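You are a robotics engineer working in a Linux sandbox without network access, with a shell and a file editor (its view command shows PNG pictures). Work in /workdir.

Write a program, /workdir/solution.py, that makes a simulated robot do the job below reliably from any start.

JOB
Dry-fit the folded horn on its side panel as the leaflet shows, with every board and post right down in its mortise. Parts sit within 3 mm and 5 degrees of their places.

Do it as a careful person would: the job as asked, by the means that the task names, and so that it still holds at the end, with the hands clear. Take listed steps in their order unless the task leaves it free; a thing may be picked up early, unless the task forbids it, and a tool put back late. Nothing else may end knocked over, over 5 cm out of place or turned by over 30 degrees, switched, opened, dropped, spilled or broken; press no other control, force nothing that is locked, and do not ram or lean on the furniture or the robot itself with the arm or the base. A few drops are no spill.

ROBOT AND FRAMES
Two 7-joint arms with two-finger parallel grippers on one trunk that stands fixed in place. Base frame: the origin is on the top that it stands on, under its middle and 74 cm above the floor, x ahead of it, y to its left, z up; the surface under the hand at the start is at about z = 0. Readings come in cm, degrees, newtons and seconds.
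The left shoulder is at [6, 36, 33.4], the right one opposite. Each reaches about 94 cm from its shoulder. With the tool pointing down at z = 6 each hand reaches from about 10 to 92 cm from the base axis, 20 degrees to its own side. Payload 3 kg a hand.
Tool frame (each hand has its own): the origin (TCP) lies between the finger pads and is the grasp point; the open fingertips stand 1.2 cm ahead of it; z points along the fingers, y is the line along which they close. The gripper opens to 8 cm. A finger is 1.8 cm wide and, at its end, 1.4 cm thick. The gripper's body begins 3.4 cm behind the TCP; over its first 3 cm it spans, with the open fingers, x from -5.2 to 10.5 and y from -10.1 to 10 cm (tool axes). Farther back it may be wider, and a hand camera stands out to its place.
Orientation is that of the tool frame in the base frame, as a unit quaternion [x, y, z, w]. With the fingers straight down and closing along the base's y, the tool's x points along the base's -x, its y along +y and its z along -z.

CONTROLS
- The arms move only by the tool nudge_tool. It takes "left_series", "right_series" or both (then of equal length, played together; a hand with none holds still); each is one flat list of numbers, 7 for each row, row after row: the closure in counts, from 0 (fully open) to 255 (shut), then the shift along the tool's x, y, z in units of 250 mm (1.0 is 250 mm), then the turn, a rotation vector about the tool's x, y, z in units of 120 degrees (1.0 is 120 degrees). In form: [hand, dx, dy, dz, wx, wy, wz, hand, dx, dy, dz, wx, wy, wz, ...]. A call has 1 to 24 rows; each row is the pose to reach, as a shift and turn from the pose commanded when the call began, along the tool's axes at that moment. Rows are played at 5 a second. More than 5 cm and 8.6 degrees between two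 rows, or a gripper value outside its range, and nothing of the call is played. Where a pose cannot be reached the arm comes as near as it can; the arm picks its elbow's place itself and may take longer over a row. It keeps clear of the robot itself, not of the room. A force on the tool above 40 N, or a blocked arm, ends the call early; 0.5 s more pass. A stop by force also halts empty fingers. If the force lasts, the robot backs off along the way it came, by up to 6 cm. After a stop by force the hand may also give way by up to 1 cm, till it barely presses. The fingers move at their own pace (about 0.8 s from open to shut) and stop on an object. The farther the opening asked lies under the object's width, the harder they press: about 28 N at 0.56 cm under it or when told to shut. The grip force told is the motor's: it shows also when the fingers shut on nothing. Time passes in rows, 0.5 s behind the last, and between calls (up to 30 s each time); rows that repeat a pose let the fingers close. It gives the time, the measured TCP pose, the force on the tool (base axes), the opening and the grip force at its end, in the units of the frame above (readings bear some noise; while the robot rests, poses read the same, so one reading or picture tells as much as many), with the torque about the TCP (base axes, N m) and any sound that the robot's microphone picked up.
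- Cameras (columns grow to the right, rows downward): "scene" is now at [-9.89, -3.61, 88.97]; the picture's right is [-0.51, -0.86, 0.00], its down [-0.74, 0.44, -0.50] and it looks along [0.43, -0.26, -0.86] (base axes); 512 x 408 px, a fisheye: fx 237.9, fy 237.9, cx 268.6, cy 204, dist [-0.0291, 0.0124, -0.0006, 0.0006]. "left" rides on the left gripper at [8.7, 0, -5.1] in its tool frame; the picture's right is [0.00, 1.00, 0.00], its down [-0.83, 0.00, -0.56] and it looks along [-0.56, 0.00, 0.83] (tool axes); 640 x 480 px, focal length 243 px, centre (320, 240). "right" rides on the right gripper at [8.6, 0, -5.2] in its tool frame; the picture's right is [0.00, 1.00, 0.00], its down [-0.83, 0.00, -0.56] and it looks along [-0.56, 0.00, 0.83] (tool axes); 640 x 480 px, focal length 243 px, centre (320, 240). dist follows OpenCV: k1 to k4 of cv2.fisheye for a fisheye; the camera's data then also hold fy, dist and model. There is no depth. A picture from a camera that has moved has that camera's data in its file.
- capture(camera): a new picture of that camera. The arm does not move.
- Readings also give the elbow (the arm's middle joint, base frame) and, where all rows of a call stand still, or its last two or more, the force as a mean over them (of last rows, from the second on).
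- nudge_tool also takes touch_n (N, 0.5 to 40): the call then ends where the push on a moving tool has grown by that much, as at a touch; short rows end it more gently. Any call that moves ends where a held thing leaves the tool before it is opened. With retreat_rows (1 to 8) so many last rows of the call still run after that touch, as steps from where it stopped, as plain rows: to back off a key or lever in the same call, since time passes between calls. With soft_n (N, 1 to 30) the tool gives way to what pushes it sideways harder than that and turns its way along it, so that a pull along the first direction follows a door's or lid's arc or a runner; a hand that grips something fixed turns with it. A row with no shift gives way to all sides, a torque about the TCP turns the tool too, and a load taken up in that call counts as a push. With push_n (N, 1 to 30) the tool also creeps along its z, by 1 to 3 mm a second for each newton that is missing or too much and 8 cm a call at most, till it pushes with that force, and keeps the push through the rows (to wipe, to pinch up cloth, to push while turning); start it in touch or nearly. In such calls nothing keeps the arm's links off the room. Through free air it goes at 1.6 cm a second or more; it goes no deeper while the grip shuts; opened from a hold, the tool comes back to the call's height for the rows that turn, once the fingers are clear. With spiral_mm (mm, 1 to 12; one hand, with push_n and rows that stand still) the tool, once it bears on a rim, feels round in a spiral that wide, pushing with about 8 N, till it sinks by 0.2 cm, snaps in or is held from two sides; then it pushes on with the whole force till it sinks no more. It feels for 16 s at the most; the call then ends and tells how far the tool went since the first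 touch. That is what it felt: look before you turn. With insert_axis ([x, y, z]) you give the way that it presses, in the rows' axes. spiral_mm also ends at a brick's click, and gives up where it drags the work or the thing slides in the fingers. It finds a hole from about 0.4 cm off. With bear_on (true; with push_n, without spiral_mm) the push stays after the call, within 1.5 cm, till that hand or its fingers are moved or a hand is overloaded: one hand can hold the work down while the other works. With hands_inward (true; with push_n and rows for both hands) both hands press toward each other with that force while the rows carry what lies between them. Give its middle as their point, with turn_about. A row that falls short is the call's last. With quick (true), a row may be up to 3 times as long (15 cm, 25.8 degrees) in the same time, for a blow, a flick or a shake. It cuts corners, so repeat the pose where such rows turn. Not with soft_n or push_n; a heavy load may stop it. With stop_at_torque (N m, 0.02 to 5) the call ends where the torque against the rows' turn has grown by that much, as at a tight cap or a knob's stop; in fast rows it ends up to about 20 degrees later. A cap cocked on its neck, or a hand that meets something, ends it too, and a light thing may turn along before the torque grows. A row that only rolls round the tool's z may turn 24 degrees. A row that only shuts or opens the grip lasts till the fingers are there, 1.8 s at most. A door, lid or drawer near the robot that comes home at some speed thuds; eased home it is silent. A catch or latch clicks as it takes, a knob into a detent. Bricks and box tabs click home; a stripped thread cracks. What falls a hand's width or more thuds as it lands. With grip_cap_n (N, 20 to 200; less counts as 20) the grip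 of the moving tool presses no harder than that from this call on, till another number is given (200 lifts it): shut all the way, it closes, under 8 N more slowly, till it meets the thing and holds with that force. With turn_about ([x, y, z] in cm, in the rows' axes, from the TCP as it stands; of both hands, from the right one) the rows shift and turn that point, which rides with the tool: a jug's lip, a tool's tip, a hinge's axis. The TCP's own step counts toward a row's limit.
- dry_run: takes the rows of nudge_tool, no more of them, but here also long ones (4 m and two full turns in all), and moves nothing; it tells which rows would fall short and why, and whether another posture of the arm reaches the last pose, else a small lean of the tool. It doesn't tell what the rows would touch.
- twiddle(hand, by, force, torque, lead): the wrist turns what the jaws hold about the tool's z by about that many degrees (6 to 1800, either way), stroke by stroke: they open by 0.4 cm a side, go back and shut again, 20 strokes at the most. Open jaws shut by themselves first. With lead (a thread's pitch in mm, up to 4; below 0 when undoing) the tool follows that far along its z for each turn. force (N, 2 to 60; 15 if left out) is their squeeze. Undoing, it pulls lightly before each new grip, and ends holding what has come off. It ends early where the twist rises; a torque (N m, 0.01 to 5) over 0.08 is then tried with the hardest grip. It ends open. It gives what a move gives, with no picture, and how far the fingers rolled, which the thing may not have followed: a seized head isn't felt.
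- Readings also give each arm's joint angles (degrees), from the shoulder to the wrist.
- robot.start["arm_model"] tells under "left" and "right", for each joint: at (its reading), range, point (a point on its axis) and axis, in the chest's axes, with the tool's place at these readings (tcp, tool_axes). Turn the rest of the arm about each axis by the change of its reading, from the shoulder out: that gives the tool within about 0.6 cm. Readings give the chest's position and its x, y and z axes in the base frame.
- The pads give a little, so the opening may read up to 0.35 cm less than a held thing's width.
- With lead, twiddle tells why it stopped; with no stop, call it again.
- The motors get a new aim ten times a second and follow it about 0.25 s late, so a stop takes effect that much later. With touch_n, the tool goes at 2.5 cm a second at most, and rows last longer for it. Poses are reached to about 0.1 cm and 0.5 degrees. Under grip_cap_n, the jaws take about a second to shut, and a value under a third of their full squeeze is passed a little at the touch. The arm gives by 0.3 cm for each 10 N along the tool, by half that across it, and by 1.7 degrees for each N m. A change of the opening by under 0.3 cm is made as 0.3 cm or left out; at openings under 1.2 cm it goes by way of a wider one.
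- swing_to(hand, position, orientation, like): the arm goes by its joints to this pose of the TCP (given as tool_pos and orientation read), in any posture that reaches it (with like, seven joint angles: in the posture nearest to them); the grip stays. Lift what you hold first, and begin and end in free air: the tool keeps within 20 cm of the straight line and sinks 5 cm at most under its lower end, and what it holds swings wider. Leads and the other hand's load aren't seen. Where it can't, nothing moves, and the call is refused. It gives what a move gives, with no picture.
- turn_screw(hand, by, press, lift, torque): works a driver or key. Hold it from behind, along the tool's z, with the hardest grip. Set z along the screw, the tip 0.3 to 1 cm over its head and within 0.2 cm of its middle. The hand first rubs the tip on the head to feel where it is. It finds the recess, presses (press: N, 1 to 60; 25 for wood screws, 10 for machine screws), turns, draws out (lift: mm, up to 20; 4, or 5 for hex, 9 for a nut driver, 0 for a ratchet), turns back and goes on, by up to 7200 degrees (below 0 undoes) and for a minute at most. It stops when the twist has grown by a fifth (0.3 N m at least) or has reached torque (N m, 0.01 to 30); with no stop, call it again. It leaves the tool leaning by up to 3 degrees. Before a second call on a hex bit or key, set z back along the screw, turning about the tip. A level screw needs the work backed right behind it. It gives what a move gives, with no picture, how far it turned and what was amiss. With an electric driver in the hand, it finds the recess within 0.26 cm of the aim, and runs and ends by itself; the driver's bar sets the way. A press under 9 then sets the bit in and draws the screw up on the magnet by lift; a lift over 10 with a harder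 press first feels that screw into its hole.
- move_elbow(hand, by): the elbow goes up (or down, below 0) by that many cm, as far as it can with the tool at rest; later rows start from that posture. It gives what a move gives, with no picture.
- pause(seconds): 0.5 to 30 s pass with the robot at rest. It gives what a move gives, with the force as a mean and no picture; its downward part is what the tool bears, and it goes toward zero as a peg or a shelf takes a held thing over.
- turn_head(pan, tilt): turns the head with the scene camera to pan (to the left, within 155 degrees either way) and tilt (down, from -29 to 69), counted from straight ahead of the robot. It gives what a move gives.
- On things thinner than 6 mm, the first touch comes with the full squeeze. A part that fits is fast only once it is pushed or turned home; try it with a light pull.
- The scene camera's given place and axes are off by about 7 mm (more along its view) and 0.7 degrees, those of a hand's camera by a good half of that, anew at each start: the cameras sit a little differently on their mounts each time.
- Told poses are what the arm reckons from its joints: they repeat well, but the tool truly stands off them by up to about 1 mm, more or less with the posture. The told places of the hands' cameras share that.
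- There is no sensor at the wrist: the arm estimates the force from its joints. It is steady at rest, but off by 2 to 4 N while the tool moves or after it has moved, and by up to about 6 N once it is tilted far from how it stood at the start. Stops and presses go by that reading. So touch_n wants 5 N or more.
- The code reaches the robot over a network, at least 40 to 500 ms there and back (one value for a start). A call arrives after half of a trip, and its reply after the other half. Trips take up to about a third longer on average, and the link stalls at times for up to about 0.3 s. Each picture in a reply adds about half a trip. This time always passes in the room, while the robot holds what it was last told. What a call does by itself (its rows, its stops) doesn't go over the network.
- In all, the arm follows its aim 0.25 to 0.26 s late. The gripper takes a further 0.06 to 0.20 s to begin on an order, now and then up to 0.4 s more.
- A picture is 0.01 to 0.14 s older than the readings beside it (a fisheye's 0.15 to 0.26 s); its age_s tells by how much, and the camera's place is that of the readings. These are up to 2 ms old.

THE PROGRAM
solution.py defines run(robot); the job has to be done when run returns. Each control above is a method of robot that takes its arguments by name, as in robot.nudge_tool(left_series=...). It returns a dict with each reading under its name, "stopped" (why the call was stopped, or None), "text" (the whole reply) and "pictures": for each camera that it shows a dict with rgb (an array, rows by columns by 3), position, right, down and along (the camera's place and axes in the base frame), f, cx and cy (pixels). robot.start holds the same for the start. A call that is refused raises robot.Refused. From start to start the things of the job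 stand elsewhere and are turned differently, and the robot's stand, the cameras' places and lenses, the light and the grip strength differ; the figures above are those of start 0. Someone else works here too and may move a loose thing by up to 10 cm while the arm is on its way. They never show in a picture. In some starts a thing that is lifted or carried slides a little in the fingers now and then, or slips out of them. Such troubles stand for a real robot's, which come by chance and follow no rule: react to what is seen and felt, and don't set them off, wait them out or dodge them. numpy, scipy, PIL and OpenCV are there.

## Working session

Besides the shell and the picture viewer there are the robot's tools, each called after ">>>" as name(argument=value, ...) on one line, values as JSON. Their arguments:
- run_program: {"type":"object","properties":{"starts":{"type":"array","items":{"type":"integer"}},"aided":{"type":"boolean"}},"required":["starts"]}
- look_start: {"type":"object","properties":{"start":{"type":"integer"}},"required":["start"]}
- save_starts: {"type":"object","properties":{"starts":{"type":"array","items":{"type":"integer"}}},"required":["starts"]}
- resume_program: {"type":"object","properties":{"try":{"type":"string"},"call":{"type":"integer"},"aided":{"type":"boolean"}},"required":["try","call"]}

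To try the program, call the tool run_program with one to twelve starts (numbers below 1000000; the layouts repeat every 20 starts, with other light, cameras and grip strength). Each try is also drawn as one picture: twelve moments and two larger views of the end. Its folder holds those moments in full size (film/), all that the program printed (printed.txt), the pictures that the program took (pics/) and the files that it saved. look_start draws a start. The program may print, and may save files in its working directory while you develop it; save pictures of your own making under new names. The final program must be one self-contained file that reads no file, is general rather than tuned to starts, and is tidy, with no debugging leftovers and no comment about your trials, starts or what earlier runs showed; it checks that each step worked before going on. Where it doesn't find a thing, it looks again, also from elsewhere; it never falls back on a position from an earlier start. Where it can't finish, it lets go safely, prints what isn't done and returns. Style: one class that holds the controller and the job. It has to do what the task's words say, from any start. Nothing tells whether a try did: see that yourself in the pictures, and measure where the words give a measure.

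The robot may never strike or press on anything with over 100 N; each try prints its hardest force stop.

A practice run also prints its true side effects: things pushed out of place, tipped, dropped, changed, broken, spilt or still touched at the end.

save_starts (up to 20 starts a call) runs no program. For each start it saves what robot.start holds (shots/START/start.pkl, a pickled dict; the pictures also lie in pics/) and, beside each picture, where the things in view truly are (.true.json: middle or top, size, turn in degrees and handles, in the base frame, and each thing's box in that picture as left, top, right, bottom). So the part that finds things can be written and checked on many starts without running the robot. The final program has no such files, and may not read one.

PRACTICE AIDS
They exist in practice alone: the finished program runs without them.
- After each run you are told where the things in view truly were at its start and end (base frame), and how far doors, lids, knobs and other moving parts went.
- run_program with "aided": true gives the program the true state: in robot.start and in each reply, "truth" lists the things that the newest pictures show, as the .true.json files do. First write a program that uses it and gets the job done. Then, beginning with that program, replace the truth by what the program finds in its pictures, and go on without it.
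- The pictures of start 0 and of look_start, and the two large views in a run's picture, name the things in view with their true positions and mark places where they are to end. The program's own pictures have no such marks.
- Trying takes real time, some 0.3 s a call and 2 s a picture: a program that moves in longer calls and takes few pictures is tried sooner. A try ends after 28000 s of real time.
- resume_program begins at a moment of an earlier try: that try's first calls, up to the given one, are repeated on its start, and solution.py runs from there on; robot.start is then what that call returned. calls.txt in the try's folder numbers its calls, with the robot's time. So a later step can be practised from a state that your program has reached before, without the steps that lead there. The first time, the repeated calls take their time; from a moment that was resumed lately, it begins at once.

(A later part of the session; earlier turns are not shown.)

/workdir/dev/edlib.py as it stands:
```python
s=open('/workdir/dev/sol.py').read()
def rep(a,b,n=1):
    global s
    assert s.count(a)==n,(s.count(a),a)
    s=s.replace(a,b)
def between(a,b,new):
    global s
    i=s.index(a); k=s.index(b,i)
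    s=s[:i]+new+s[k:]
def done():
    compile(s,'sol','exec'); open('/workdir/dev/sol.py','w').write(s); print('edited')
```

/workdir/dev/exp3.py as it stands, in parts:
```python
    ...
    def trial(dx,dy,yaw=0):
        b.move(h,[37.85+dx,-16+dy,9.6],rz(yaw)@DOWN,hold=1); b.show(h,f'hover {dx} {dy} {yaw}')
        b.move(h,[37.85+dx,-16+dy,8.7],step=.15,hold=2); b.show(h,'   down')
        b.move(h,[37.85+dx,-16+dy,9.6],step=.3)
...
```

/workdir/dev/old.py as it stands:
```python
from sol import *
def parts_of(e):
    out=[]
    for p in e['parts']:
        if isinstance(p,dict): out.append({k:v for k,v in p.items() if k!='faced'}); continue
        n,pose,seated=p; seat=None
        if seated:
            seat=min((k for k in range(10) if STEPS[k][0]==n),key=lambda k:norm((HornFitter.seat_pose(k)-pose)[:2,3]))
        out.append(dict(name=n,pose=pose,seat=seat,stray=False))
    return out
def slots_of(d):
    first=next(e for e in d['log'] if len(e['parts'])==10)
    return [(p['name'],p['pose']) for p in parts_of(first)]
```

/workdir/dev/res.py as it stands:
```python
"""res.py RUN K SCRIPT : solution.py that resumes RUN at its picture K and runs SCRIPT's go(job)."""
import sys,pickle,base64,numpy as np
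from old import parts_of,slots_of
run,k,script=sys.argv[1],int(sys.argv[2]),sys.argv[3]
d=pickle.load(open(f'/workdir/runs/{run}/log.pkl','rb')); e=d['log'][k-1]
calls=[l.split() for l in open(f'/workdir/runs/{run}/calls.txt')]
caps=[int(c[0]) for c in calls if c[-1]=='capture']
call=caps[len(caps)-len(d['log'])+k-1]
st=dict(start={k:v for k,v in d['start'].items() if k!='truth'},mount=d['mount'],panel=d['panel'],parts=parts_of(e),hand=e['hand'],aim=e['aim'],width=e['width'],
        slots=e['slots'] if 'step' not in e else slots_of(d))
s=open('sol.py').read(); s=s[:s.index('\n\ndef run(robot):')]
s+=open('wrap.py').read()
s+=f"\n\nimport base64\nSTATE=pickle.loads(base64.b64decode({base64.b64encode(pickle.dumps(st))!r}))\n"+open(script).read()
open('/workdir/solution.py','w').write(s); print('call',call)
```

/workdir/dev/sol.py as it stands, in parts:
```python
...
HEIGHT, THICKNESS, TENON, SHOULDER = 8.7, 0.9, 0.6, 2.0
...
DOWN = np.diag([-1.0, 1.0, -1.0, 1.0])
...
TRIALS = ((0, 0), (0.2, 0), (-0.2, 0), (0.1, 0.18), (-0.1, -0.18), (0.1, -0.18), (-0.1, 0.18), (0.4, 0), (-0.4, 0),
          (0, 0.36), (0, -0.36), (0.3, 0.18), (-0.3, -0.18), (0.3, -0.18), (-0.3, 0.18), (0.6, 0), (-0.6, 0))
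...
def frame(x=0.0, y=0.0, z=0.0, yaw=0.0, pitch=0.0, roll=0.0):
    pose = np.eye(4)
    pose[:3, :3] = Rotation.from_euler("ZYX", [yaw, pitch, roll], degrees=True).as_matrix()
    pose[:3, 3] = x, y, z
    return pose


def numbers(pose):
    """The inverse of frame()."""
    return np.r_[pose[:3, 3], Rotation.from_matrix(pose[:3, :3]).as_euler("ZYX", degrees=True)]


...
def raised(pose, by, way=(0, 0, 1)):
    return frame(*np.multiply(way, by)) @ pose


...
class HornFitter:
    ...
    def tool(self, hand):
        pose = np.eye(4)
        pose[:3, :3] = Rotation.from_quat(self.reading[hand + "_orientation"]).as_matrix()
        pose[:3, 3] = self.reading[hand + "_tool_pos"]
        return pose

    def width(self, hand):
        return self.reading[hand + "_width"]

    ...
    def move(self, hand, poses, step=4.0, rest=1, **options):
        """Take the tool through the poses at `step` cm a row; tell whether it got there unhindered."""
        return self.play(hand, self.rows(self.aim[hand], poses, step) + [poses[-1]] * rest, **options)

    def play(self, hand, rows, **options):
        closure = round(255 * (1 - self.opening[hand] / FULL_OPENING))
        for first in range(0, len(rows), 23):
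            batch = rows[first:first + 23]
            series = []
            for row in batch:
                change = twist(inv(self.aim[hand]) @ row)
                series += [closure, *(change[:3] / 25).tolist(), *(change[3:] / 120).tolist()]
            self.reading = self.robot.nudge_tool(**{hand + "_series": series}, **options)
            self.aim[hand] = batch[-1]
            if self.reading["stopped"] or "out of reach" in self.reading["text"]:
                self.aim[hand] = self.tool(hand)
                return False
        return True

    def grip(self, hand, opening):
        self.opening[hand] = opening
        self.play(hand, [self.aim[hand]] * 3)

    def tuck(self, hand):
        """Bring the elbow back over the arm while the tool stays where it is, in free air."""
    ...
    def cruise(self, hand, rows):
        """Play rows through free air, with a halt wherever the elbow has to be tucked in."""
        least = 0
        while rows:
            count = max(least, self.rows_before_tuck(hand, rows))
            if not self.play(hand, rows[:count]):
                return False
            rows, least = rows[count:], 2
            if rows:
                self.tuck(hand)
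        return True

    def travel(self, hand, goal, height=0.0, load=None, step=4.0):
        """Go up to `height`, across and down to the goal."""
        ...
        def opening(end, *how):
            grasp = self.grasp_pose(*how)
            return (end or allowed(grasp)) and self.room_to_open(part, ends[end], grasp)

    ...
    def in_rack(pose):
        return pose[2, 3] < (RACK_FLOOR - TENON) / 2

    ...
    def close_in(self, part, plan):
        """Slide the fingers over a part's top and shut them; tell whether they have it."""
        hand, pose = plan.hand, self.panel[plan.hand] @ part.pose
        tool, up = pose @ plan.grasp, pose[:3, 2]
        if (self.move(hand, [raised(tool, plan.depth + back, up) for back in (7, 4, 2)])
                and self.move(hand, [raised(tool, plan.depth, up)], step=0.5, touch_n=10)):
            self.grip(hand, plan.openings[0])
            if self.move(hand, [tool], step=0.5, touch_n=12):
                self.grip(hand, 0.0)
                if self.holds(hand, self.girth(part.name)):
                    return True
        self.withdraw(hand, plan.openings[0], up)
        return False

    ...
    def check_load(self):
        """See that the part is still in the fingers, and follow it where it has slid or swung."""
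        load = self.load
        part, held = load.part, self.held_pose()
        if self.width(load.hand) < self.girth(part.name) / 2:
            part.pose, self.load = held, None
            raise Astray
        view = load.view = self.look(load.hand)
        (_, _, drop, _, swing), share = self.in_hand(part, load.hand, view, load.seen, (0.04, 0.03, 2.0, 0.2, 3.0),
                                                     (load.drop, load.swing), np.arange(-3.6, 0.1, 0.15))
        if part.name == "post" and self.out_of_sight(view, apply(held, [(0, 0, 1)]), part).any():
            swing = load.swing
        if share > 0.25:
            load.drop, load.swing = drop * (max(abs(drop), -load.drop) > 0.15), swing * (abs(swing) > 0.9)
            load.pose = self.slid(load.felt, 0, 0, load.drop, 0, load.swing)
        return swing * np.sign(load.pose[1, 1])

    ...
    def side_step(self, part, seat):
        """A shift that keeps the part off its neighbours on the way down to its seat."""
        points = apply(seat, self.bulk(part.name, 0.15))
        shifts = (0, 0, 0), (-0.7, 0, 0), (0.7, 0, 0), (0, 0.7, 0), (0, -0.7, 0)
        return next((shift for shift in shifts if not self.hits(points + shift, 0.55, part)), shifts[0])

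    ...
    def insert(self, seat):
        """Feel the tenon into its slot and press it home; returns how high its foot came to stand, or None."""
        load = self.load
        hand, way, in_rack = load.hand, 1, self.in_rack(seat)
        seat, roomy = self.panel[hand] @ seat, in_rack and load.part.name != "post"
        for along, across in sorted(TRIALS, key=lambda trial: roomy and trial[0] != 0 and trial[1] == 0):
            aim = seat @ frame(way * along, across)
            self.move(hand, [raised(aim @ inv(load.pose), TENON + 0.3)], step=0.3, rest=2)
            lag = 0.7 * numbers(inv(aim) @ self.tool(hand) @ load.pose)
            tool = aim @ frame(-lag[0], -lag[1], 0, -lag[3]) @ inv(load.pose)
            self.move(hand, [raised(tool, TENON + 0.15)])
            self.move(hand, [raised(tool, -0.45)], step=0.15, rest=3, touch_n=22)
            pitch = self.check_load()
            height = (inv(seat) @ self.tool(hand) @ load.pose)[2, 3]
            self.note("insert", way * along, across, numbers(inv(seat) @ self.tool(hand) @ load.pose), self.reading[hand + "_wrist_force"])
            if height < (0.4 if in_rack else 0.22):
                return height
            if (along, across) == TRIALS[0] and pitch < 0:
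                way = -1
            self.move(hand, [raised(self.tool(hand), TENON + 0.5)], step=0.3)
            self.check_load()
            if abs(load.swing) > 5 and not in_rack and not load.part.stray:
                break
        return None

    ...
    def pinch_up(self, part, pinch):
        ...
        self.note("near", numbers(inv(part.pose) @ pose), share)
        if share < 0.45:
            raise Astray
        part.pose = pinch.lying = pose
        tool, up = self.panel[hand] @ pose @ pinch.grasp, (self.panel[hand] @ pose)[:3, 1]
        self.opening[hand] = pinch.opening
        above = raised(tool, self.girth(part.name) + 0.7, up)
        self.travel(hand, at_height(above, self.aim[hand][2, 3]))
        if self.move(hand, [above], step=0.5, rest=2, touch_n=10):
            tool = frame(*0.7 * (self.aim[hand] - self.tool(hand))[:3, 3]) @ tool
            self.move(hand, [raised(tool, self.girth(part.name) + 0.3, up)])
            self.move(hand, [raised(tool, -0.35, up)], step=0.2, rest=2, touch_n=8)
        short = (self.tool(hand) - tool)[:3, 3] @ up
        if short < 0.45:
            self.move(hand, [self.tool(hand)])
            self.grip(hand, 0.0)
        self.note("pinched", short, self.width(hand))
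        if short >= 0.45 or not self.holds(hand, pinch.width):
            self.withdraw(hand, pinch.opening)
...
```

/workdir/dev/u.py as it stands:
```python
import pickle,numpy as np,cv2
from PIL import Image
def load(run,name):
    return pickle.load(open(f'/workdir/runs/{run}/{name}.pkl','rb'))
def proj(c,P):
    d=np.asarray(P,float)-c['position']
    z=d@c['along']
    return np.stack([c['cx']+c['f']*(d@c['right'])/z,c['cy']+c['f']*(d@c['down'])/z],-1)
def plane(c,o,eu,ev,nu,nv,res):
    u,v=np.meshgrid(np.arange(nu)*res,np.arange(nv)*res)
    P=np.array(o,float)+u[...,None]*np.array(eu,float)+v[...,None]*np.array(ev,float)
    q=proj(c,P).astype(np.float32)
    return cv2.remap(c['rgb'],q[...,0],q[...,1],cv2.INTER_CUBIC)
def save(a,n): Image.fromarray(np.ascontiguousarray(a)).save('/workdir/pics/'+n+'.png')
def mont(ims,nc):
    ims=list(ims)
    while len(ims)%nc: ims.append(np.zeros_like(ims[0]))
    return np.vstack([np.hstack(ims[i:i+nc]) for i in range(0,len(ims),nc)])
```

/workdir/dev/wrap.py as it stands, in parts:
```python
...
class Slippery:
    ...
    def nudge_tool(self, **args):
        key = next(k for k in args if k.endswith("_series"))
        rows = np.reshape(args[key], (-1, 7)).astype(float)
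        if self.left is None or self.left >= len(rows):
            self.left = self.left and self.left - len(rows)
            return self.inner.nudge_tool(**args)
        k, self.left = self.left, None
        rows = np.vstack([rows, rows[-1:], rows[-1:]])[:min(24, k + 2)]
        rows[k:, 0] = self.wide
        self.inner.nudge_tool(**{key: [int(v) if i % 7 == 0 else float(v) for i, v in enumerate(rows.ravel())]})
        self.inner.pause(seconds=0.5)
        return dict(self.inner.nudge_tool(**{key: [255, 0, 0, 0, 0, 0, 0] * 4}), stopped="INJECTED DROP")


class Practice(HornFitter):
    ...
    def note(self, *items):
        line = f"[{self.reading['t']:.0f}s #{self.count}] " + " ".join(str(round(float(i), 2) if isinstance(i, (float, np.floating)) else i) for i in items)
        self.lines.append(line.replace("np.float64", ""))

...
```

```bash
cd /workdir/dev; awk '{match($0,/#[0-9]+/); k=substr($0,RSTART+1,RLENGTH-1)+0; if ((k>=35 && k<=41)||(k>=70&&k<=73)) print}' /workdir/runs/035_start75/notes.txt | cut -c1-130; grep -n "calibration" /workdir/runs/035_start75/notes.txt | cut -c1-170; python3 - <<'EOF'
import pickle,numpy as np
from sol import *
np.set_printoptions(suppress=True,precision=2,linewidth=200)
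d=pickle.load(open('/workdir/runs/035_start75/log.pkl','rb'))
for k in list(range(36,42)):
    e=d['log'][k-1]
    print(k,'tool',numbers(inv(e['panel'])@e['tool']@DOWN),'aim',numbers(inv(e['panel'])@e['aim']@DOWN),[(np.round(t['centre'],2).tolist(),t['tilt']) for t in e['truth'] if t['name'][:3] in('med',)], e['load'] and numbers(inv(e['panel'])@e['tool']@e['load'][1]))
EOF
```

```text
[207s #35] inspect medium divider right [ 0.01  0.01  0.12 -0.16  0.    0.  ] 0.94
[214s #36] in hand [0.03 0.14 0.06 0.05 0.46] 0.8
[214s #36] plan medium divider right (180, 180, (-0.5), 15, 1.9)
[220s #37]    truth [0.02 0.02 0.01] 0
[220s #37] in hand [-0.02 -0.01 -0.12 -0.14  0.93] 0.88
[220s #37] moved medium divider [ 0.11 -0.    0.01  0.   -0.93 -0.  ]
[220s #37] mortise [0.03 0.   0.02 0.  ] 0.89
[222s #38]    truth [-0.02  0.1   0.  ] 1
[222s #38] in hand [-0.02 -0.01 -0.13 -0.18  0.98] 0.88
[222s #38] moved medium divider [ 0.01 -0.    0.    0.   -0.05 -0.  ]
[227s #38] STOP right insert stopped in row 9 (right hand): the force on the tool changed by as much as was asked; the commanded p
[227s #39]    truth [-0.15  0.1   0.01] 3
[227s #39] in hand [-0.01 -0.01 -0.06 -0.24 -0.97] 0.85
[227s #39] moved medium divider [-0.23  0.   -0.02  0.    1.94  0.  ]
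[227s #39] insert 0 0 [-0.27 -0.03  0.35 -0.07  2.32  0.13] [0.2, 1.3, 2.3]
[229s #40]    truth [-0.07  0.08  0.04] 3
[229s #40] in hand [-0.02 -0.01 -0.09 -0.21 -0.7 ] 0.87
[229s #40] moved medium divider [ 0.11 -0.    0.01  0.   -0.97 -0.  ]
[235s #41]    truth [-0.06  0.06  0.1 ] 0
[235s #41] in hand [-0.02 -0.01 -0.07 -0.17  0.24] 0.89
[235s #41] insert 0.2 0 [ 0.11 -0.03 -0.03  0.14 -0.37 -0.09] [1.8, -0.9, 13.2]
[438s #70]    truth [0.   0.03 0.04] 1
[438s #70] in hand [ 0.    0.02 -0.03 -0.1   0.22] 0.9
[438s #70] mortise [-0.09  0.04 -0.01  0.02] 0.53
[440s #71]    truth [-0.01 -0.    0.1 ] 1
[440s #71] in hand [ 0.    0.02 -0.02 -0.11  0.18] 0.84
[446s #72]    truth [ 0.06 -0.    0.02] 1
[446s #72] in hand [-0.    0.02 -0.01 -0.12  0.08] 0.85
[446s #72] insert 0 0 [ 0.03 -0.   -0.15 -0.2   0.    0.34] [0.3, -0.8, 10.0]
[455s #73] inspect baffle right [ 0.1   0.04  0.06 -0.22  0.    0.  ] 0.79
1:[28s #6] calibration right [-0.06 -0.07  0.25 -0.26 -0.2  -0.33] [ 29.03 -21.95   1.48  -0.17   0.     0.  ] 0.88 5
2:[57s #11] calibration left [-0.38  0.2  -0.43  0.56 -0.24 -0.23] [ 29.02 -22.02   1.56  -0.36   0.     0.  ] 0.88 5
36 tool [  0.71 -26.14   5.79  -0.08  14.7   -0.15] aim [  0.57 -26.22   5.9    0.01  15.    -0.  ] [([29.0, -48.1, 5.0], 1)] None
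37 tool [ 2.43  2.18  9.66  4.53 14.5  -0.25] aim [ 2.21  2.1   9.69  4.86 14.7  -0.15] [([30.8, -19.8, 8.8], 0)] [   1.81    2.18    2.97 -175.3     0.2     0.1 ]
38 tool [ 3.19  2.15  7.06  4.54 13.8  -0.16] aim [ 2.94  2.1   7.09  4.86 13.78 -0.15] [([31.6, -19.9, 6.2], 1)] [   2.54    2.16    0.37 -175.32   -0.02    0.02]
39 tool [ 2.94  2.14  6.46  4.76 13.35 -0.27] aim [ 2.94  2.14  6.46  4.76 13.35 -0.27] [([31.5, -19.9, 5.6], 3)] [   2.34    2.14   -0.23 -175.07    0.38    0.12]
40 tool [ 3.04  2.12  7.55  4.75 13.22 -0.28] aim [ 2.94  2.14  7.56  4.76 13.35 -0.27] [([31.6, -19.9, 6.7], 3)] [   2.68    2.14    0.84 -175.07    2.45    0.13]
41 tool [ 2.87  2.11  6.06  5.02 15.08 -0.05] aim [ 2.66  2.12  5.64  4.85 14.7  -0.15] [([31.3, -19.9, 5.3], 0)] [   2.18    2.12   -0.63 -174.86   -0.37   -0.09]
```

```bash
cd /workdir/dev; cat > t_knock.py <<'EOF'
"""first unprovoked knock in each run"""
import pickle,glob,sys,re,numpy as np
from numpy.linalg import norm,inv
from sol import *
np.set_printoptions(suppress=True,precision=2,linewidth=200)
n=0
for f in sorted(glob.glob('/workdir/runs/*/log.pkl')):
    run=f.split('/')[-2]
    if int(run[:3])<int(sys.argv[1]): continue
    d=pickle.load(open(f,'rb')); log=d['log']
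    if not log or not log[0].get('truth') or 'tool' not in log[0]: continue
    notes=open(f.replace('log.pkl','notes.txt')).read().split('\n')
    if 'calibration' not in ''.join(notes[:6]): continue
    n+=1
    drops=[int(re.search(r'#(\d+)',l).group(1)) for l in notes if 'left the tool' in l or 'INJECTED' in l]
    end=min(drops+[len(log)])
    for k in range(12,end):
        e=log[k]; held=e['load'] and e['load'][0]
        bad=[t for t in e['truth'] if t.get('tilt',0)>4 and any(w in t['name'] for w in('board','divider','post')) and 'crossover' not in t['name']
             and not (held and held.split()[0] in t['name'] and norm(np.array(t['centre'])[:2]-e['tool'][:2,3])<6)]
        if bad:
            print(run,'#',k+1,'of',end,e['by'],e['hand'],held,[(t['name'],t['tilt']) for t in bad], [l.split('plan ')[1] for l in notes if ' plan ' in l and int(re.search(r'#(\d+)',l).group(1))<=k+1][-1:]); break
print(n,'runs')
EOF
python3 t_knock.py 10 | sed 's/np.float64//g' | cut -c1-200
```

```text
Traceback (most recent call last):
  File "/workdir/dev/t_knock.py", line 12, in <module>
    notes=open(f.replace('log.pkl','notes.txt')).read().split('\n')
          ~~~~^^^^^^^^^^^^^^^^^^^^^^^^^^^^^^^^^^
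FileNotFoundError: [Errno 2] No such file or directory: '/workdir/runs/010_start11/notes.txt'
```

```bash
cd /workdir/dev; sed -i "s|    notes=open(f.replace|    if not glob.glob(f.replace('log.pkl','notes.txt')): continue\n    notes=open(f.replace|" t_knock.py; python3 t_knock.py 10 | sed 's/np.float64//g' | cut -c1-200; ls /workdir/runs | grep "start\(15\|35\|55\|75\|95\)$"
```

```text
011_start24 # 79 of 79 check_load left post [('long divider', 72), ('medium divider', 74), ('short divider', 78), ('beech brace post', 90)] ['post left (300, 0, 0, 0, 2.7)']
011_start27 # 72 of 98 look_around left None [('beech brace post', 90)] ['post left (300, 0, 0, 0, 2.7)']
030_start65 # 53 of 64 check_load left deflector [('spine board', 11)] ['deflector left (180, 180, (0.0), 0, 2.7)']
035_start75 # 38 of 75 check_load right medium divider [('spine board', 12)] ['medium divider right (180, 180, (-0.5), 15, 1.9)']
51 runs
008_start15
009_start15
011_start15
022_start55
035_start75
036_start75
037_start75
038_start75
039_start75
```

```bash
cd /workdir/dev; cat > t_k2.py <<'EOF'
import pickle,sys,re,numpy as np
from sol import *
np.set_printoptions(suppress=True,precision=2,linewidth=200)
run,a,b,names=sys.argv[1],int(sys.argv[2]),int(sys.argv[3]),sys.argv[4].split(',')
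d=pickle.load(open(f'/workdir/runs/{run}/log.pkl','rb'))
for k in range(a,b+1):
    e=d['log'][k-1]
    print(k,e['by'][:7],'tool',numbers(inv(e['panel'])@e['tool']@DOWN),'lag',(e['tool']-e['aim'])[:3,3],'w',e['width'],[(t['name'][:3],np.round(t['centre'],1).tolist(),t['tilt']) for t in e['truth'] if t['name'][:3] in names], numbers(inv(e['panel'])@e['tool']@e['load'][1]) if e['load'] else '')
EOF
python3 t_k2.py 030_start65 50 57 spi,def | cut -c1-260; awk '{match($0,/#[0-9]+/); k=substr($0,RSTART+1,RLENGTH-1)+0; if ((k>=49 && k<=57)) print}' /workdir/runs/030_start65/notes.txt | cut -c1-130; grep -h "plan baffle" /workdir/runs/*/notes.txt | sed 's/np.float64//; s/.*plan/plan/' | sort | uniq -c | sort -rn | head -30
```

```text
50 check_l tool [  6.2  -10.16   6.43  44.2   -2.     0.05] lag [0.02 0.04 0.02] w 0.86 [('spi', [43.9, -12.0, 5.3], 0), ('def', [40.3, -22.0, 6.3], 2)] [   6.14  -10.12    0.42 -135.07    0.16    0.06]
51 check_l tool [  6.23 -10.39   5.85  43.94  -2.32  -0.07] lag [ 0.08 -0.17  0.89] w 0.87 [('spi', [43.9, -12.0, 5.3], 0), ('def', [40.3, -22.2, 5.7], 3)] [   6.2   -10.34   -0.16 -135.33    0.48    0.19]
52 check_l tool [  6.28 -10.4    6.96  44.31  -2.68  -0.1 ] lag [ 0.05 -0.01  0.01] w 0.86 [('spi', [44.1, -12.0, 5.3], 3), ('def', [40.4, -22.3, 6.8], 3)] [   6.3   -10.3     0.95 -134.97    1.11    0.23]
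53 check_l tool [  6.33 -10.27   5.84  44.2   -1.58   0.22] lag [ 0.08 -0.21  0.88] w 0.87 [('spi', [44.6, -12.0, 5.3], 11), ('def', [40.4, -22.1, 5.7], 4)] [   6.26  -10.22   -0.17 -135.07    0.19   -0.11]
54 check_l tool [  6.36 -10.25   6.97  44.2   -1.28   0.1 ] lag [0.03 0.02 0.03] w 0.86 [('spi', [44.6, -12.0, 5.3], 11), ('def', [40.5, -22.1, 6.9], 3)] [   6.37  -10.13    0.96 -135.07    1.16    0.03]
55 check_l tool [  6.04 -10.41   5.45  44.3    0.06   0.15] lag [ 0.06 -0.07  0.49] w 0.86 [('spi', [44.7, -12.0, 5.3], 11), ('def', [40.1, -22.2, 5.4], 2)] [   5.95  -10.39   -0.56 -134.96   -0.18   -0.04]
56 inspect tool [  6.13 -10.1   18.29  44.93  25.01  -0.01] lag [ 0.03 -0.    0.07] w 2.06 [('spi', [44.7, -12.0, 5.3], 12), ('def', [40.1, -22.1, 5.3], 0)] 
57 inspect tool [  6.89 -22.58  18.04 -60.47  25.03  -0.4 ] lag [-0.07  0.05  0.06] w 2.98 [('spi', [44.7, -12.0, 5.3], 12), ('def', [40.1, -22.1, 5.3], 0)] 
[272s #49]    truth [-0.08  0.14  0.25] 0
[272s #49] in hand [ 0.01 -0.02  0.03 -0.31  1.73] 0.6
[272s #49] moved deflector [ 0.18 -0.    0.    0.   -1.73 -0.02]
[272s #49] mortise [ 0.   -0.07  0.01 -0.08] 0.74
[274s #50]    truth [-0.12  0.13  0.25] 2
[274s #50] in hand [ 0.   -0.02  0.04 -0.18  1.72] 0.61
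[279s #51]    truth [-0.12  0.09  0.23] 3
[279s #51] in hand [-0.06 -0.08  0.04 -0.74  1.45] 0.51
[279s #51] moved deflector [-0.03  0.   -0.    0.    0.27  0.  ]
[279s #51] insert 0 0 [ 0.02  0.19  0.44 -0.33  0.75  0.2 ] [-4.0, 3.7, 17.6]
[282s #52]    truth [-0.07  0.18  0.22] 3
[282s #52] in hand [-0.03 -0.03  0.03 -0.3   1.27] 0.58
[282s #52] moved deflector [-0.02  0.   -0.    0.    0.18  0.  ]
[288s #53]    truth [-0.11  0.11  0.24] 4
[288s #53] in hand [-0.08 -0.09  0.03 -0.63  0.68] 0.45
[288s #53] moved deflector [-0.13  0.    0.    0.    1.27  0.02]
[288s #53] insert -0.2 0 [-0.21  0.15  0.43 -0.07  1.46 -0.09] [-5.0, 3.6, 16.4]
[290s #54]    truth [-0.12  0.17  0.31] 3
[290s #54] in hand [-0.06 -0.03  0.02 -0.15  0.56] 0.59
[296s #55]    truth [-0.14  0.07  0.33] 2
[296s #55] in hand [-0.07 -0.06  0.03 -0.55  0.78] 0.59
[296s #55] insert 0.2 0 [ 0.27  0.05  0.04  0.04 -0.18 -0.04] [-2.8, 4.0, 9.6]
[304s #56] inspect deflector left [ 0.1   0.07  0.02 -0.12  0.    0.  ] 0.96
[317s #57] inspect post right [ 0.07 -0.07 -0.05  0.    0.    0.  ] 0.78
     18 plan baffle left (180, 0, (0.0), 0, 2.7)
     12 plan baffle right (180, 180, (0.0), 0, 2.7)
     10 plan baffle right (0, 0, (0.0), 0, 2.7)
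      6 plan baffle left (180, 0, (-1.0), 0, 2.7)
      5 plan baffle right (180, 180, (-2.5), 10, 2.3)
      2 plan baffle right (180, 180, (-3.5), 0, 2.7)
      2 plan baffle right (180, 180, (-2.5), 0, 2.7)
      2 plan baffle right (180, 0, (0.0), 0, 2.7)
      2 plan baffle left (180, 0, (-2.5), 0, 2.7)
      2 plan baffle left (180, 0, (-0.5), 0, 2.7)
      2 plan baffle left (0, 180, (0.0), 0, 2.7)
      1 plan baffle right (180, 180, (0.0), 0, 1.9)
      1 plan baffle right (180, 180, (-4.0), 10, 2.3)
      1 plan baffle right (180, 180, (-2.5), 10, 1.9)
      1 plan baffle right (180, 0, (-2.5), 0, 2.7)
      1 plan baffle right (180, 0, (-1.0), 0, 2.7)
      1 plan baffle right (180, 0, (-0.5), 15, 1.5)
      1 plan baffle right (0, 180, (0.5), 0, 2.7)
      1 plan baffle right (0, 180, (0.0), 10, 1.9)
      1 plan baffle right (0, 180, (0.0), 0, 2.7)
      1 plan baffle right (0, 180, (0.0), 0, 2.3)
      1 plan baffle right (0, 0, (-3.5), 0, 2.7)
      1 plan baffle right (0, 0, (-1.0), 0, 1.9)
      1 plan baffle left (180, 180, (3.0), 0, 2.7)
      1 plan baffle left (180, 0, (0.0), 0, 1.9)
      1 plan baffle left (180, 0, (-2.5), 0, 1.9)
      1 plan baffle left (180, 0, (-1.0), 0, 1.9)
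```

```bash
cd /workdir/dev; cat rp.py; cat > t_sw2.py <<'EOF'
import pickle,glob,sys,re,numpy as np
from collections import defaultdict
from sol import *
np.set_printoptions(suppress=True,precision=2,linewidth=200)
S=defaultdict(list); L=defaultdict(list); F=defaultdict(list)
for f in sorted(glob.glob('/workdir/runs/0[23]*/notes.txt')):
    lines=open(f).read().split('\n'); run=f.split('/')[-2]
    if 'calibration' not in ''.join(lines[:6]): continue
    def vec(l): return np.array(re.search(r'\[([-\d. ]+)\]',l.split('] ',1)[1]).group(1).split(),float)
    for i,l in enumerate(lines):
        if ' plan ' in l and 'in hand' in lines[i-1] and 'inspect' in lines[i-2]:
            name=re.search(r'plan (.*) (left|right)',l).group(1)
            rest=lines[i+1:i+30]
            end=next((k for k,r in enumerate(rest) if 'inspect' in r or 'ASTRAY' in r),30); rest=rest[:end]
            ih=[r for r in rest if 'in hand' in r]; tr=[r for r in rest if 'truth' in r]; ins=[r for r in rest if '] insert' in r]
            if ih and tr and ins and not any('SLID' in r for r in rest):
                S[name].append((vec(lines[i-1])[4],vec(ih[0])[4],int(tr[0].split()[-1]),len(ins),*vec(tr[0])[:2]))
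for n,v in S.items():
    v=np.array(v); z=v[v[:,2]==0]
    print(n,len(v),'tilt0:',len(z),'false swing sd',z[:,1].std().round(2),'>0.9:',(abs(z[:,1])>0.9).sum(),'corr with take_up',np.corrcoef(z[:,0],z[:,1])[0,1].round(2),'slope',np.polyfit(z[:,0],z[:,1],1)[0].round(1),'| tilt>=2:',(v[:,2]>=2).sum(),'retries',(v[:,3]>1).sum(),'retries if false',((z[:,3]>1)&(abs(z[:,1])>0.9)).sum(),'err sd',v[:,4:].std(0))
EOF
python3 t_sw2.py
```

```text
import pickle,glob,os,numpy as np,cv2
from PIL import Image
from sol import *
from u import save,mont
from old import parts_of,slots_of
np.set_printoptions(suppress=True,precision=3,linewidth=200)
class Run:
    def __init__(s,name,cls=None):
        s.dir='/workdir/runs/'+name; d=pickle.load(open(s.dir+'/log.pkl','rb')); s.d=d; s.log=[None]+d['log']
        s.files=[None]+sorted((f for f in glob.glob(s.dir+'/pics/*.png') if not os.path.basename(f).startswith('000')),key=lambda f:int(os.path.basename(f).split('_')[0]))
        s.files=[None]+s.files[len(s.files)-len(d['log']):]
        st=dict(d['start']); st['pictures']=pickle.load(open('/workdir/shots/0/start.pkl','rb'))['pictures']
        class R: start=st
        class J(cls or HornFitter):
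            def note(self,*a):
                if s.verbose: print(*a)
        s.verbose=True
        s.j=J(R); s.j.mount=dict(d['mount']); s.j.panel=dict(d['panel'])
    def rgb(s,k): return np.array(Image.open(s.files[k]).convert('RGB'))
    def view(s,k):
        e=s.log[k]; j=s.j; j.reading=dict(j.reading); j.reading[e['hand']+'_width']=e['width']; j.reading[e['hand']+'_tool_pos']=e['tool'][:3,3]; j.reading[e['hand']+'_orientation']=Rotation.from_matrix(e['tool'][:3,:3]).as_quat()
        j.parts=[Part(**p) for p in parts_of(e)]
        return j.view_of(e['hand'],dict(e['picture'],rgb=s.rgb(k)))
medium divider 37 tilt0: 33 false swing sd 0.37 >0.9: 2 corr with take_up -0.25 slope -0.3 | tilt>=2: 2 retries 2 retries if false 1 err sd [0.06 0.05]
short divider 34 tilt0: 33 false swing sd 0.34 >0.9: 0 corr with take_up -0.51 slope -0.6 | tilt>=2: 0 retries 0 retries if false 0 err sd [0.05 0.05]
deflector 35 tilt0: 27 false swing sd 0.48 >0.9: 2 corr with take_up 0.21 slope 0.4 | tilt>=2: 0 retries 2 retries if false 1 err sd [0.08 0.05]
long divider 35 tilt0: 29 false swing sd 0.25 >0.9: 0 corr with take_up -0.36 slope -0.3 | tilt>=2: 2 retries 0 retries if false 0 err sd [0.07 0.06]
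spine 26 tilt0: 22 false swing sd 0.95 >0.9: 1 corr with take_up 0.05 slope 0.1 | tilt>=2: 2 retries 0 retries if false 0 err sd [0.08 0.06]
post 53 tilt0: 41 false swing sd 0.09 >0.9: 0 corr with take_up 0.07 slope 0.0 | tilt>=2: 2 retries 4 retries if false 0 err sd [0.06 0.06]
baffle 29 tilt0: 27 false swing sd 0.26 >0.9: 0 corr with take_up -0.64 slope -0.7 | tilt>=2: 0 retries 2 retries if false 0 err sd [0.09 0.07]
end board 37 tilt0: 30 false swing sd 0.32 >0.9: 0 corr with take_up -0.06 slope -0.1 | tilt>=2: 0 retries 1 retries if false 0 err sd [0.07 0.06]
```

```bash
cd /workdir/dev; cat > t_retry.py <<'EOF'
import glob,re,numpy as np
for f in sorted(glob.glob('/workdir/runs/0[234]*/notes.txt')):
    lines=open(f).read().split('\n'); run=f.split('/')[-2]
    def vec(l): return np.array(re.search(r'\[([-\d. ]+)\]',l.split('] ',1)[1]).group(1).split(),float)
    for i,l in enumerate(lines):
        if ' plan ' in l:
            name=re.search(r'plan (.*) (left|right)',l).group(1)
            rest=lines[i+1:i+200]
            end=next((k for k,r in enumerate(rest) if 'inspect' in r or 'ASTRAY' in r),30); rest=rest[:end]
            ins=[k for k,r in enumerate(rest) if '] insert' in r]
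            if len(ins)>1:
                sw=[vec(r)[4] for r in rest[:ins[0]] if 'in hand' in r]
                print(run[:11],re.search(r'#\d+',l).group(0),name[:6],'stray' if 'inspect' not in lines[i-2] else '','swing',sw[-2:],'1st',vec(rest[ins[0]])[:3],'trials',[' '.join(rest[k].split('insert ')[1].split()[:2]) for k in ins[1:]][:7],len(ins))
EOF
python3 t_retry.py | sed 's/np.float64//g' | cut -c1-200
```

```text
020_start52 #136 post  swing [(-0.05), (1.57)] 1st [0.06 0.18 0.39] trials ['0.2 0', '-0.2 0', '0.1 0.18'] 4
020_start52 #162 post stray swing [(0.02), (-0.06)] 1st [0.02 0.05 0.45] trials ['0.2 0', '-0.2 0'] 3
020_start52 #198 post  swing [(0.92), (-2.43)] 1st [0.03 0.09 0.32] trials ['0.2 0', '-0.2 0'] 3
020_start52 #257 post stray swing [(0.0), (1.61)] 1st [0.2  0.04 0.7 ] trials ['0.2 0', '-0.2 0'] 3
020_start52 #478 post  swing [(0.8), (3.3)] 1st [ 0.03 -0.08  0.55] trials ['0.2 0', '-0.2 0'] 3
020_start52 #572 post  swing [(0.59), (3.09)] 1st [ 0.03 -0.03  0.59] trials ['0.2 0', '-0.2 0'] 3
020_start52 #666 post  swing [(0.66), (2.74)] 1st [ 0.07 -0.09  0.58] trials ['0.2 0', '-0.2 0'] 3
020_start52 #754 post  swing [(-0.65), (1.16)] 1st [0.09 0.16 0.39] trials ['0.2 0', '-0.2 0', '0.1 0.18'] 4
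020_start52 #780 post stray swing [(1.93), (3.09)] 1st [0.02 0.07 0.74] trials ['0.2 0', '-0.2 0'] 3
022_start54 #90 end bo stray swing [(-0.43), (-1.09)] 1st [ 0.03 -0.01  0.33] trials ['-0.1 0.18'] 2
022_start54 #205 deflec stray swing [(0.3), (0.01)] 1st [ 0.72 -0.03  1.16] trials ['-0.1 0.18', '0.1 -0.18', '-0.1 -0.18', '0.1 0.18', '0 0.36', '0 -0.36', '-0.3 0.18'] 8
022_start54 #342 post stray swing [(-2.21), (0.3)] 1st [ 0.02 -0.03  0.33] trials ['0.2 0', '-0.2 0', '0.1 0.18', '-0.1 -0.18', '0.1 -0.18', '-0.1 0.18', '0.4 0'] 15
022_start58 #256 baffle  swing [(-0.19), (0.35)] 1st [-0.12 -0.02  0.29] trials ['-0.2 0', '0.2 0', '-0.1 0.18', '0.1 -0.18', '-0.1 -0.18', '0.1 0.18', '-0.4 0'] 8
022_start59 #36 medium  swing [(-3.02), (-3.67)] 1st [-0.01  0.03  0.44] trials ['-0.2 0', '0 0', '0.1 0.18', '-0.1 -0.18', '0.1 -0.18', '-0.1 0.18', '0 0.36'] 19
029_start64 #61 post  swing [(0.14), (0.35)] 1st [ 0.06 -0.04  0.41] trials ['0.2 0'] 2
029_start71 #40 spine stray swing [(0.78), (-0.83)] 1st [ 0.11 -0.01  0.28] trials ['-0.2 0', '0.2 0', '-0.1 0.18', '0.1 -0.18', '-0.1 -0.18', '0.1 0.18', '-0.4 0'] 8
029_start71 #123 post stray swing [(-1.13), (-0.63)] 1st [-0.1  -0.01  0.27] trials ['-0.2 0', '0.2 0', '-0.1 0.18', '0.1 -0.18', '-0.1 -0.18', '0.1 0.18', '-0.4 0'] 17
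030_start65 #48 deflec  swing [(1.72), (1.45)] 1st [0.02 0.19 0.44] trials ['-0.2 0', '0.2 0'] 3
030_start67 #36 medium  swing [(-0.12), (-1.45)] 1st [-0.18 -0.05  0.45] trials ['0.2 0', '-0.2 0'] 3
030_start69 #104 post  swing [(0.13), (1.03)] 1st [0.03 0.03 0.43] trials ['-0.2 0', '0.2 0'] 3
030_start70 #80 medium stray swing [(0.36), (-0.14)] 1st [0.03 0.07 0.5 ] trials ['0.1 0.18', '-0.1 -0.18', '0.1 -0.18'] 4
030_start73 #105 baffle stray swing [(1.57), (2.59)] 1st [0.08 0.06 0.5 ] trials ['-0.2 0'] 2
031_start72 #74 spine stray swing [(0.83), (-0.77)] 1st [0.03 0.04 0.32] trials ['-0.2 0'] 2
031_start72 #364 post  swing [(0.07), (0.08)] 1st [ 0.09 -0.01  0.41] trials ['0.2 0', '-0.2 0'] 3
035_start75 #36 medium  swing [(0.98), (-0.97)] 1st [-0.27 -0.03  0.35] trials ['0.2 0'] 2
035_start76 #85 deflec  swing [(-0.35), (-0.34)] 1st [ 0.   -0.02  0.36] trials ['-0.2 0'] 2
035_start76 #106 baffle  swing [(-1.16), (-0.19)] 1st [ 0.01 -0.07  0.41] trials ['-0.2 0', '0.2 0'] 3
035_start76 #117 end bo  swing [(-5.06), (-13.73)] 1st [1.11 0.08 1.68] trials ['0 0'] 2
035_start77 #72 long d stray swing [(-0.85), (-2.03)] 1st [-0.31  0.09  0.3 ] trials ['0.2 0', '-0.2 0', '0.1 0.18', '-0.1 -0.18', '0.1 -0.18', '-0.1 0.18', '0.4 0'] 8
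035_start78 #40 spine stray swing [(1.13), (0.82)] 1st [ 0.14 -0.04  0.32] trials ['0.2 0', '-0.2 0'] 3
035_start79 #91 baffle  swing [(-0.28), (-1.42)] 1st [-0.13 -0.08  0.35] trials ['0.2 0'] 2
035_start80 #132 end bo stray swing [(-0.46), (-1.18)] 1st [ 0.05 -0.02  0.6 ] trials ['-0.1 0.18'] 2
035_start80 #169 post  swing [(0.01), (-0.09)] 1st [0.03 0.01 0.39] trials ['-0.2 0'] 2
035_start80 #177 post  swing [(0.78), (1.61)] 1st [-0.09  0.05  0.39] trials ['0.2 0', '-0.2 0', '0.1 0.18'] 4
035_start80 #216 end bo  swing [(-0.37), (-1.2)] 1st [-0.15 -0.11  0.36] trials ['0.2 0'] 2
```

```bash
cd /workdir/dev; cat > t_lag.py <<'EOF'
import pickle,glob,numpy as np
from sol import *
np.set_printoptions(suppress=True,precision=3,linewidth=200)
A=[];N=[]
for f in sorted(glob.glob('/workdir/runs/0[23]*/log.pkl')):
    log=pickle.load(open(f,'rb'))['log']
    for a,b,c in zip(log,log[1:],log[2:]):
        if a['by']=='take_up' and b['by']==c['by']=='check_load' and 'tool' in b:
            l1,l2=[numbers(e['tool']@DOWN)-numbers(e['aim']@DOWN) for e in (b,c)]
            l1[3:]=(l1[3:]+180)%360-180; l2[3:]=(l2[3:]+180)%360-180
            if np.abs(l2[:3]).max()>0 and np.abs(l1[:3]).max()>0: A.append(np.r_[l1,l2]); N.append(b['load'][0])
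A=np.array(A); print(len(A))
for sel,nm in ((np.ones(len(A),bool),'all'),(np.isin(N,['medium divider','deflector']),'med/def')):
  B=A[sel]
  for i,n in enumerate('x y z yaw pitch roll'.split()):
    k,c=np.polyfit(B[:,i],B[:,6+i],1)
    print(nm,n,'mean',B[:,i].mean().round(2),B[:,6+i].mean().round(2),'sd',B[:,i].std().round(3),B[:,6+i].std().round(3),'max',np.abs(B[:,6+i]).max().round(2),'slope',k.round(2),'resid full comp',(B[:,6+i]-B[:,i]).mean().round(3),(B[:,6+i]-B[:,i]).std().round(3),np.abs(B[:,6+i]-B[:,i]).max().round(2))
EOF
python3 t_lag.py
```

```text
433
all x mean -0.03 -0.01 sd 0.115 0.123 max 1.55 slope 1.0 resid full comp 0.017 0.041 0.18
all y mean 0.0 -0.0 sd 0.071 0.068 max 0.4 slope 0.81 resid full comp -0.004 0.04 0.13
all z mean 0.0 -0.01 sd 0.105 0.103 max 1.52 slope 0.92 resid full comp -0.008 0.04 0.13
all yaw mean 0.01 0.0 sd 0.236 0.229 max 2.16 slope 0.88 resid full comp -0.003 0.101 0.92
all pitch mean 0.01 0.02 sd 0.28 0.28 max 4.39 slope 0.97 resid full comp 0.01 0.071 0.4
all roll mean 0.02 0.02 sd 0.192 0.191 max 1.03 slope 0.91 resid full comp -0.003 0.079 0.48
med/def x mean -0.04 -0.03 sd 0.167 0.186 max 1.55 slope 1.07 resid full comp 0.013 0.055 0.18
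med/def y mean 0.01 0.0 sd 0.073 0.074 max 0.4 slope 0.84 resid full comp -0.004 0.043 0.11
med/def z mean 0.02 0.01 sd 0.172 0.174 max 1.52 slope 0.98 resid full comp -0.015 0.043 0.13
med/def yaw mean 0.05 0.03 sd 0.294 0.298 max 2.16 slope 0.94 resid full comp -0.015 0.109 0.57
med/def pitch mean 0.06 0.08 sd 0.482 0.481 max 4.39 slope 0.99 resid full comp 0.019 0.073 0.34
med/def roll mean 0.06 0.07 sd 0.228 0.227 max 1.03 slope 0.94 resid full comp 0.003 0.078 0.48
```

```bash
cd /workdir/dev; cat > xk.py <<'EOF'
def go(job):
    hand="right"
    def show(tag):
        r=job.robot.capture(camera=hand)
        print(tag,round(job.width(hand),2),numbers(inv(job.panel[hand])@job.tool(hand)@DOWN),np.array(job.reading[hand+"_wrist_force"]),[(t['name'][:3],t['centre'],t['tilt']) for t in r['truth'] if t['name'][:3] in('end','baf') and t['centre'][1]>0])
    job.opening[hand]=0.0
    show('start')
    job.move(hand,[job.tool(hand)]); show('relaxed')
    job.grip(hand,1.34); show('opened')
    for k in range(5):
        job.move(hand,[raised(job.aim[hand],0.6)],step=0.6,rest=0); show('up')
EOF
python3 res.py 035_start75 72 xk.py
```

```text
call 272
```

>>> resume_program(try="035_start75", call=272, aided=true)

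```text
start 75: the program ran to its end; ended at 454 s after 16 calls; force stops 0; side effects: none; picture: runs/041_start75/film.png
truly, at the start (base frame, cm): spine board middle [29.0, 11.4, 5.0], turned 0.0 degrees; long divider middle [29.0, 4.2, 5.0], turned 0.0 degrees; medium divider middle [29.0, -48.2, 5.0], turned 0.0 degrees; short divider middle [24.0, -44.6, 5.0], turned 0.0 degrees; deflector board middle [24.0, 0.6, 5.0], turned 0.0 degrees; baffle board middle [29.0, -51.8, 5.0], turned 0.0 degrees; end board middle [29.0, 7.8, 5.0], turned 0.0 degrees; end board middle [29.0, -55.4, 5.0], turned 0.0 degrees; beech brace post middle [36.0, 0.6, 5.0], turned 90.0 degrees; beech brace post middle [36.0, -44.6, 5.0], turned 90.0 degrees; leaflet middle [53.7, -24.9, 13.3], turned -89.0 degrees; ceramic resistor middle [37.5, 26.0, 1.5], turned -90.0 degrees; mortised side panel middle [29.0, -22.0, 0.8], turned -90.0 degrees; ceramic resistor middle [31.8, 26.0, 1.5], turned -90.0 degrees; terminal plug middle [26.1, 26.0, 1.7], turned -90.0 degrees; red capacitor middle [37.6, 34.0, 2.5], turned -90.0 degrees
truly, at the end (base frame, cm): spine board middle [42.4, -21.9, 3.4], turned 91.0 degrees; long divider middle [27.9, -16.1, 5.3], turned 0.0 degrees; medium divider middle [31.3, -19.9, 5.3], turned 5.0 degrees; short divider middle [25.6, -25.6, 5.3], turned 5.0 degrees; deflector board middle [35.2, -32.1, 5.3], turned 45.0 degrees; baffle board middle [28.9, 11.4, 4.9], turned 0.0 degrees; end board middle [29.0, 7.8, 5.0], turned 0.0 degrees; beech brace post middle [23.6, -31.0, 5.3], turned 90.0 degrees; beech brace post middle [32.6, -12.1, 5.3], turned 90.0 degrees; ceramic resistor middle [31.8, 26.0, 1.5], turned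 -90.0 degrees; ceramic resistor middle [37.5, 26.0, 1.5], turned -90.0 degrees; terminal plug middle [26.1, 26.0, 1.7], turned -90.0 degrees; terminal plug middle [20.4, 26.0, 1.7], turned -90.0 degrees; yellow capacitor middle [31.8, 34.0, 2.2], turned -90.0 degrees; red capacitor middle [37.6, 34.0, 2.5], turned -90.0 degrees; blue capacitor middle [26.0, 34.0, 2.0], turned -90.0 degrees
start 0.9 [ 3.08 33.42  5.09 -0.17  0.34 -0.46] [ 0.3 -0.9 10.2] [('baf', [28.9, 11.5, 4.8], 1), ('end', [29.0, 7.8, 5.0], 0)]
relaxed 0.9 [ 3.07 33.36  5.1  -0.17  0.23 -0.34] [0.  3.4 1.5] [('baf', [28.9, 11.4, 4.9], 0), ('end', [29.0, 7.8, 5.0], 0)]
opened 1.36 [ 3.08 33.26  4.97 -0.29  0.46 -0.69] [-0.3  0.3  0.2] [('baf', [28.9, 11.4, 4.9], 0), ('end', [29.0, 7.7, 5.0], 1)]
up 1.36 [ 3.09 33.24  5.58 -0.29  0.46 -0.69] [-0.7  0.2 -0.8] [('baf', [28.9, 11.4, 4.9], 0), ('end', [29.0, 7.8, 5.0], 1)]
up 1.36 [ 3.1  33.27  6.17 -0.17  0.46 -0.69] [-0.8  0.1  0.6] [('baf', [28.9, 11.4, 4.9], 0), ('end', [29.0, 7.8, 5.0], 0)]
up 1.36 [ 3.04 33.29  6.72 -0.17  0.46 -0.69] [-0.3 -0.5 -0.5] [('baf', [28.9, 11.4, 4.9], 0), ('end', [29.0, 7.8, 5.0], 0)]
up 1.36 [ 3.1  33.31  7.39 -0.29  0.46 -0.69] [-0.6  0.3 -0.3] [('baf', [28.9, 11.4, 4.9], 0), ('end', [29.0, 7.8, 5.0], 0)]
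up 1.36 [ 3.07 33.31  7.97 -0.29  0.46 -0.69] [-0.6  1.1  0.4] [('baf', [28.9, 11.4, 4.9], 0), ('end', [29.0, 7.8, 5.0], 0)]
```

```bash
cd /workdir/dev; cat > e.py <<'EOF'
from edlib import *
rep('''    def play(self, hand, rows, **options):''','''    def hover(self, hand, poses, **options):
        """Move through free air, and count further moves from where the tool truly comes to rest."""
        arrived = self.move(hand, poses, **options)
        self.aim[hand] = self.tool(hand)
        return arrived

    def play(self, hand, rows, **options):''')
rep('''            if rows:
                self.tuck(hand)
        return True
''','''            if rows:
                self.tuck(hand)
        self.aim[hand] = self.tool(hand)
        return True
''')
rep('''        if (self.move(hand, [raised(tool, plan.depth + back, up) for back in (7, 4, 2)])''','''        if (self.hover(hand, [raised(tool, plan.depth + back, up) for back in (7, 4, 2)])''')
between('''        hand, way, in_rack = load.hand, 1, self.in_rack(seat)''','''            height = (inv(seat) @ self.tool(hand)''','''        hand, in_rack, away = load.hand, self.in_rack(seat), np.sign(seat[:3, 0] @ self.side_step(load.part, seat))
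        seat, roomy, way = self.panel[hand] @ seat, in_rack and load.part.name != "post", 1
        for along, across in sorted(TRIALS, key=lambda trial: roomy and trial[0] != 0 and trial[1] == 0):
            tool = seat @ frame(way * along, across) @ inv(load.pose)
            self.hover(hand, [raised(tool, TENON + 0.3)], step=0.3, rest=2)
            self.move(hand, [raised(tool, TENON + 0.15)])
            self.move(hand, [raised(tool, -0.45)], step=0.15, rest=3, touch_n=22)
            pitch = self.check_load()
''')
rep('''            if (along, across) == TRIALS[0] and pitch < 0:
                way = -1
''','''            if (along, across) == TRIALS[0]:
                way = away or np.sign(pitch) or 1
''')
rep('''        """Feel the tenon into its slot and press it home; returns how high its foot came to stand, or None."""''','''        """Feel the tenon into its slot and press it home; returns how high its foot came to stand, or None.

        After a miss it is tried away from a close neighbour first, else the way that the part's swing points to.
        """''')
rep('''        if self.move(hand, [above], step=0.5, rest=2, touch_n=10):
            tool = frame(*0.7 * (self.aim[hand] - self.tool(hand))[:3, 3]) @ tool
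''','''        if self.hover(hand, [above], step=0.5, rest=2, touch_n=10):
''')
rep("swing * (abs(swing) > 0.9)","swing * (abs(swing) > 1.2)")
done()
EOF
python3 e.py; grep -n "side_step" sol.py; cat t_plan.py | head -40
```

```text
edited
1244:    def side_step(self, part, seat):
1267:        aside = frame(*panel[:3, :3] @ self.side_step(load.part, seat))
1290:        hand, in_rack, away = load.hand, self.in_rack(seat), np.sign(seat[:3, 0] @ self.side_step(load.part, seat))
import pickle,sys,time,itertools
from sol import *
np.set_printoptions(suppress=True,precision=2,linewidth=160)
class R: start=pickle.load(open('/workdir/shots/0/start.pkl','rb'))
RACK=[('spine',0,33.4,0),('long divider',0,26.2,0),('medium divider',0,-26.2,0),('short divider',-5,-22.6,0),('deflector',-5,22.6,0),('post',7,22.6,0),('post',7,-22.6,0),('baffle',0,-29.8,180),('end board',0,29.8,0),('end board',0,-33.4,0)]
if __name__=='__main__':
  for P in [(29,-22),(29,-17),(29,-7),(34,-27),(34,-22),(34,-17),(34,-12),(39,-27),(39,-22),(39,-17),(39,-12),(39,-7)][:int(sys.argv[1])]:
    t=time.time(); j=HornFitter(R); j.panel={h:frame(*P,1.5) for h in HANDS}; j.parked={'right':False,'left':True}
    j.parts=[Part(n,frame(x,y,RACK_FLOOR,a),None,False,1) for n,x,y,a in RACK]; j.slots=[SimpleNamespace(name=p.name,pose=p.pose) for p in j.parts]; out=[]
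    for step,(name,place) in enumerate(STEPS):
        got=j.itinerary(step)
        if not got: out.append('NONE'); continue
        part,plans=got; part.pose=plans[-1].seat; part.seat=step
        j.parked={h:h!=plans[-1].hand for h in HANDS}
        out.append(name[:3]+':'+'+'.join(p.hand[0].upper()+'%d,%d'%p.how[:2]+(f's{p.how[2]:g}' if p.how[2] else '')+(f't{p.how[3]}' if p.how[3] else '')+(f'd{p.how[4]}' if p.how[4]!=2.7 else '') for p in plans))
    print(P,' '.join(out),round(time.time()-t),flush=True)
```

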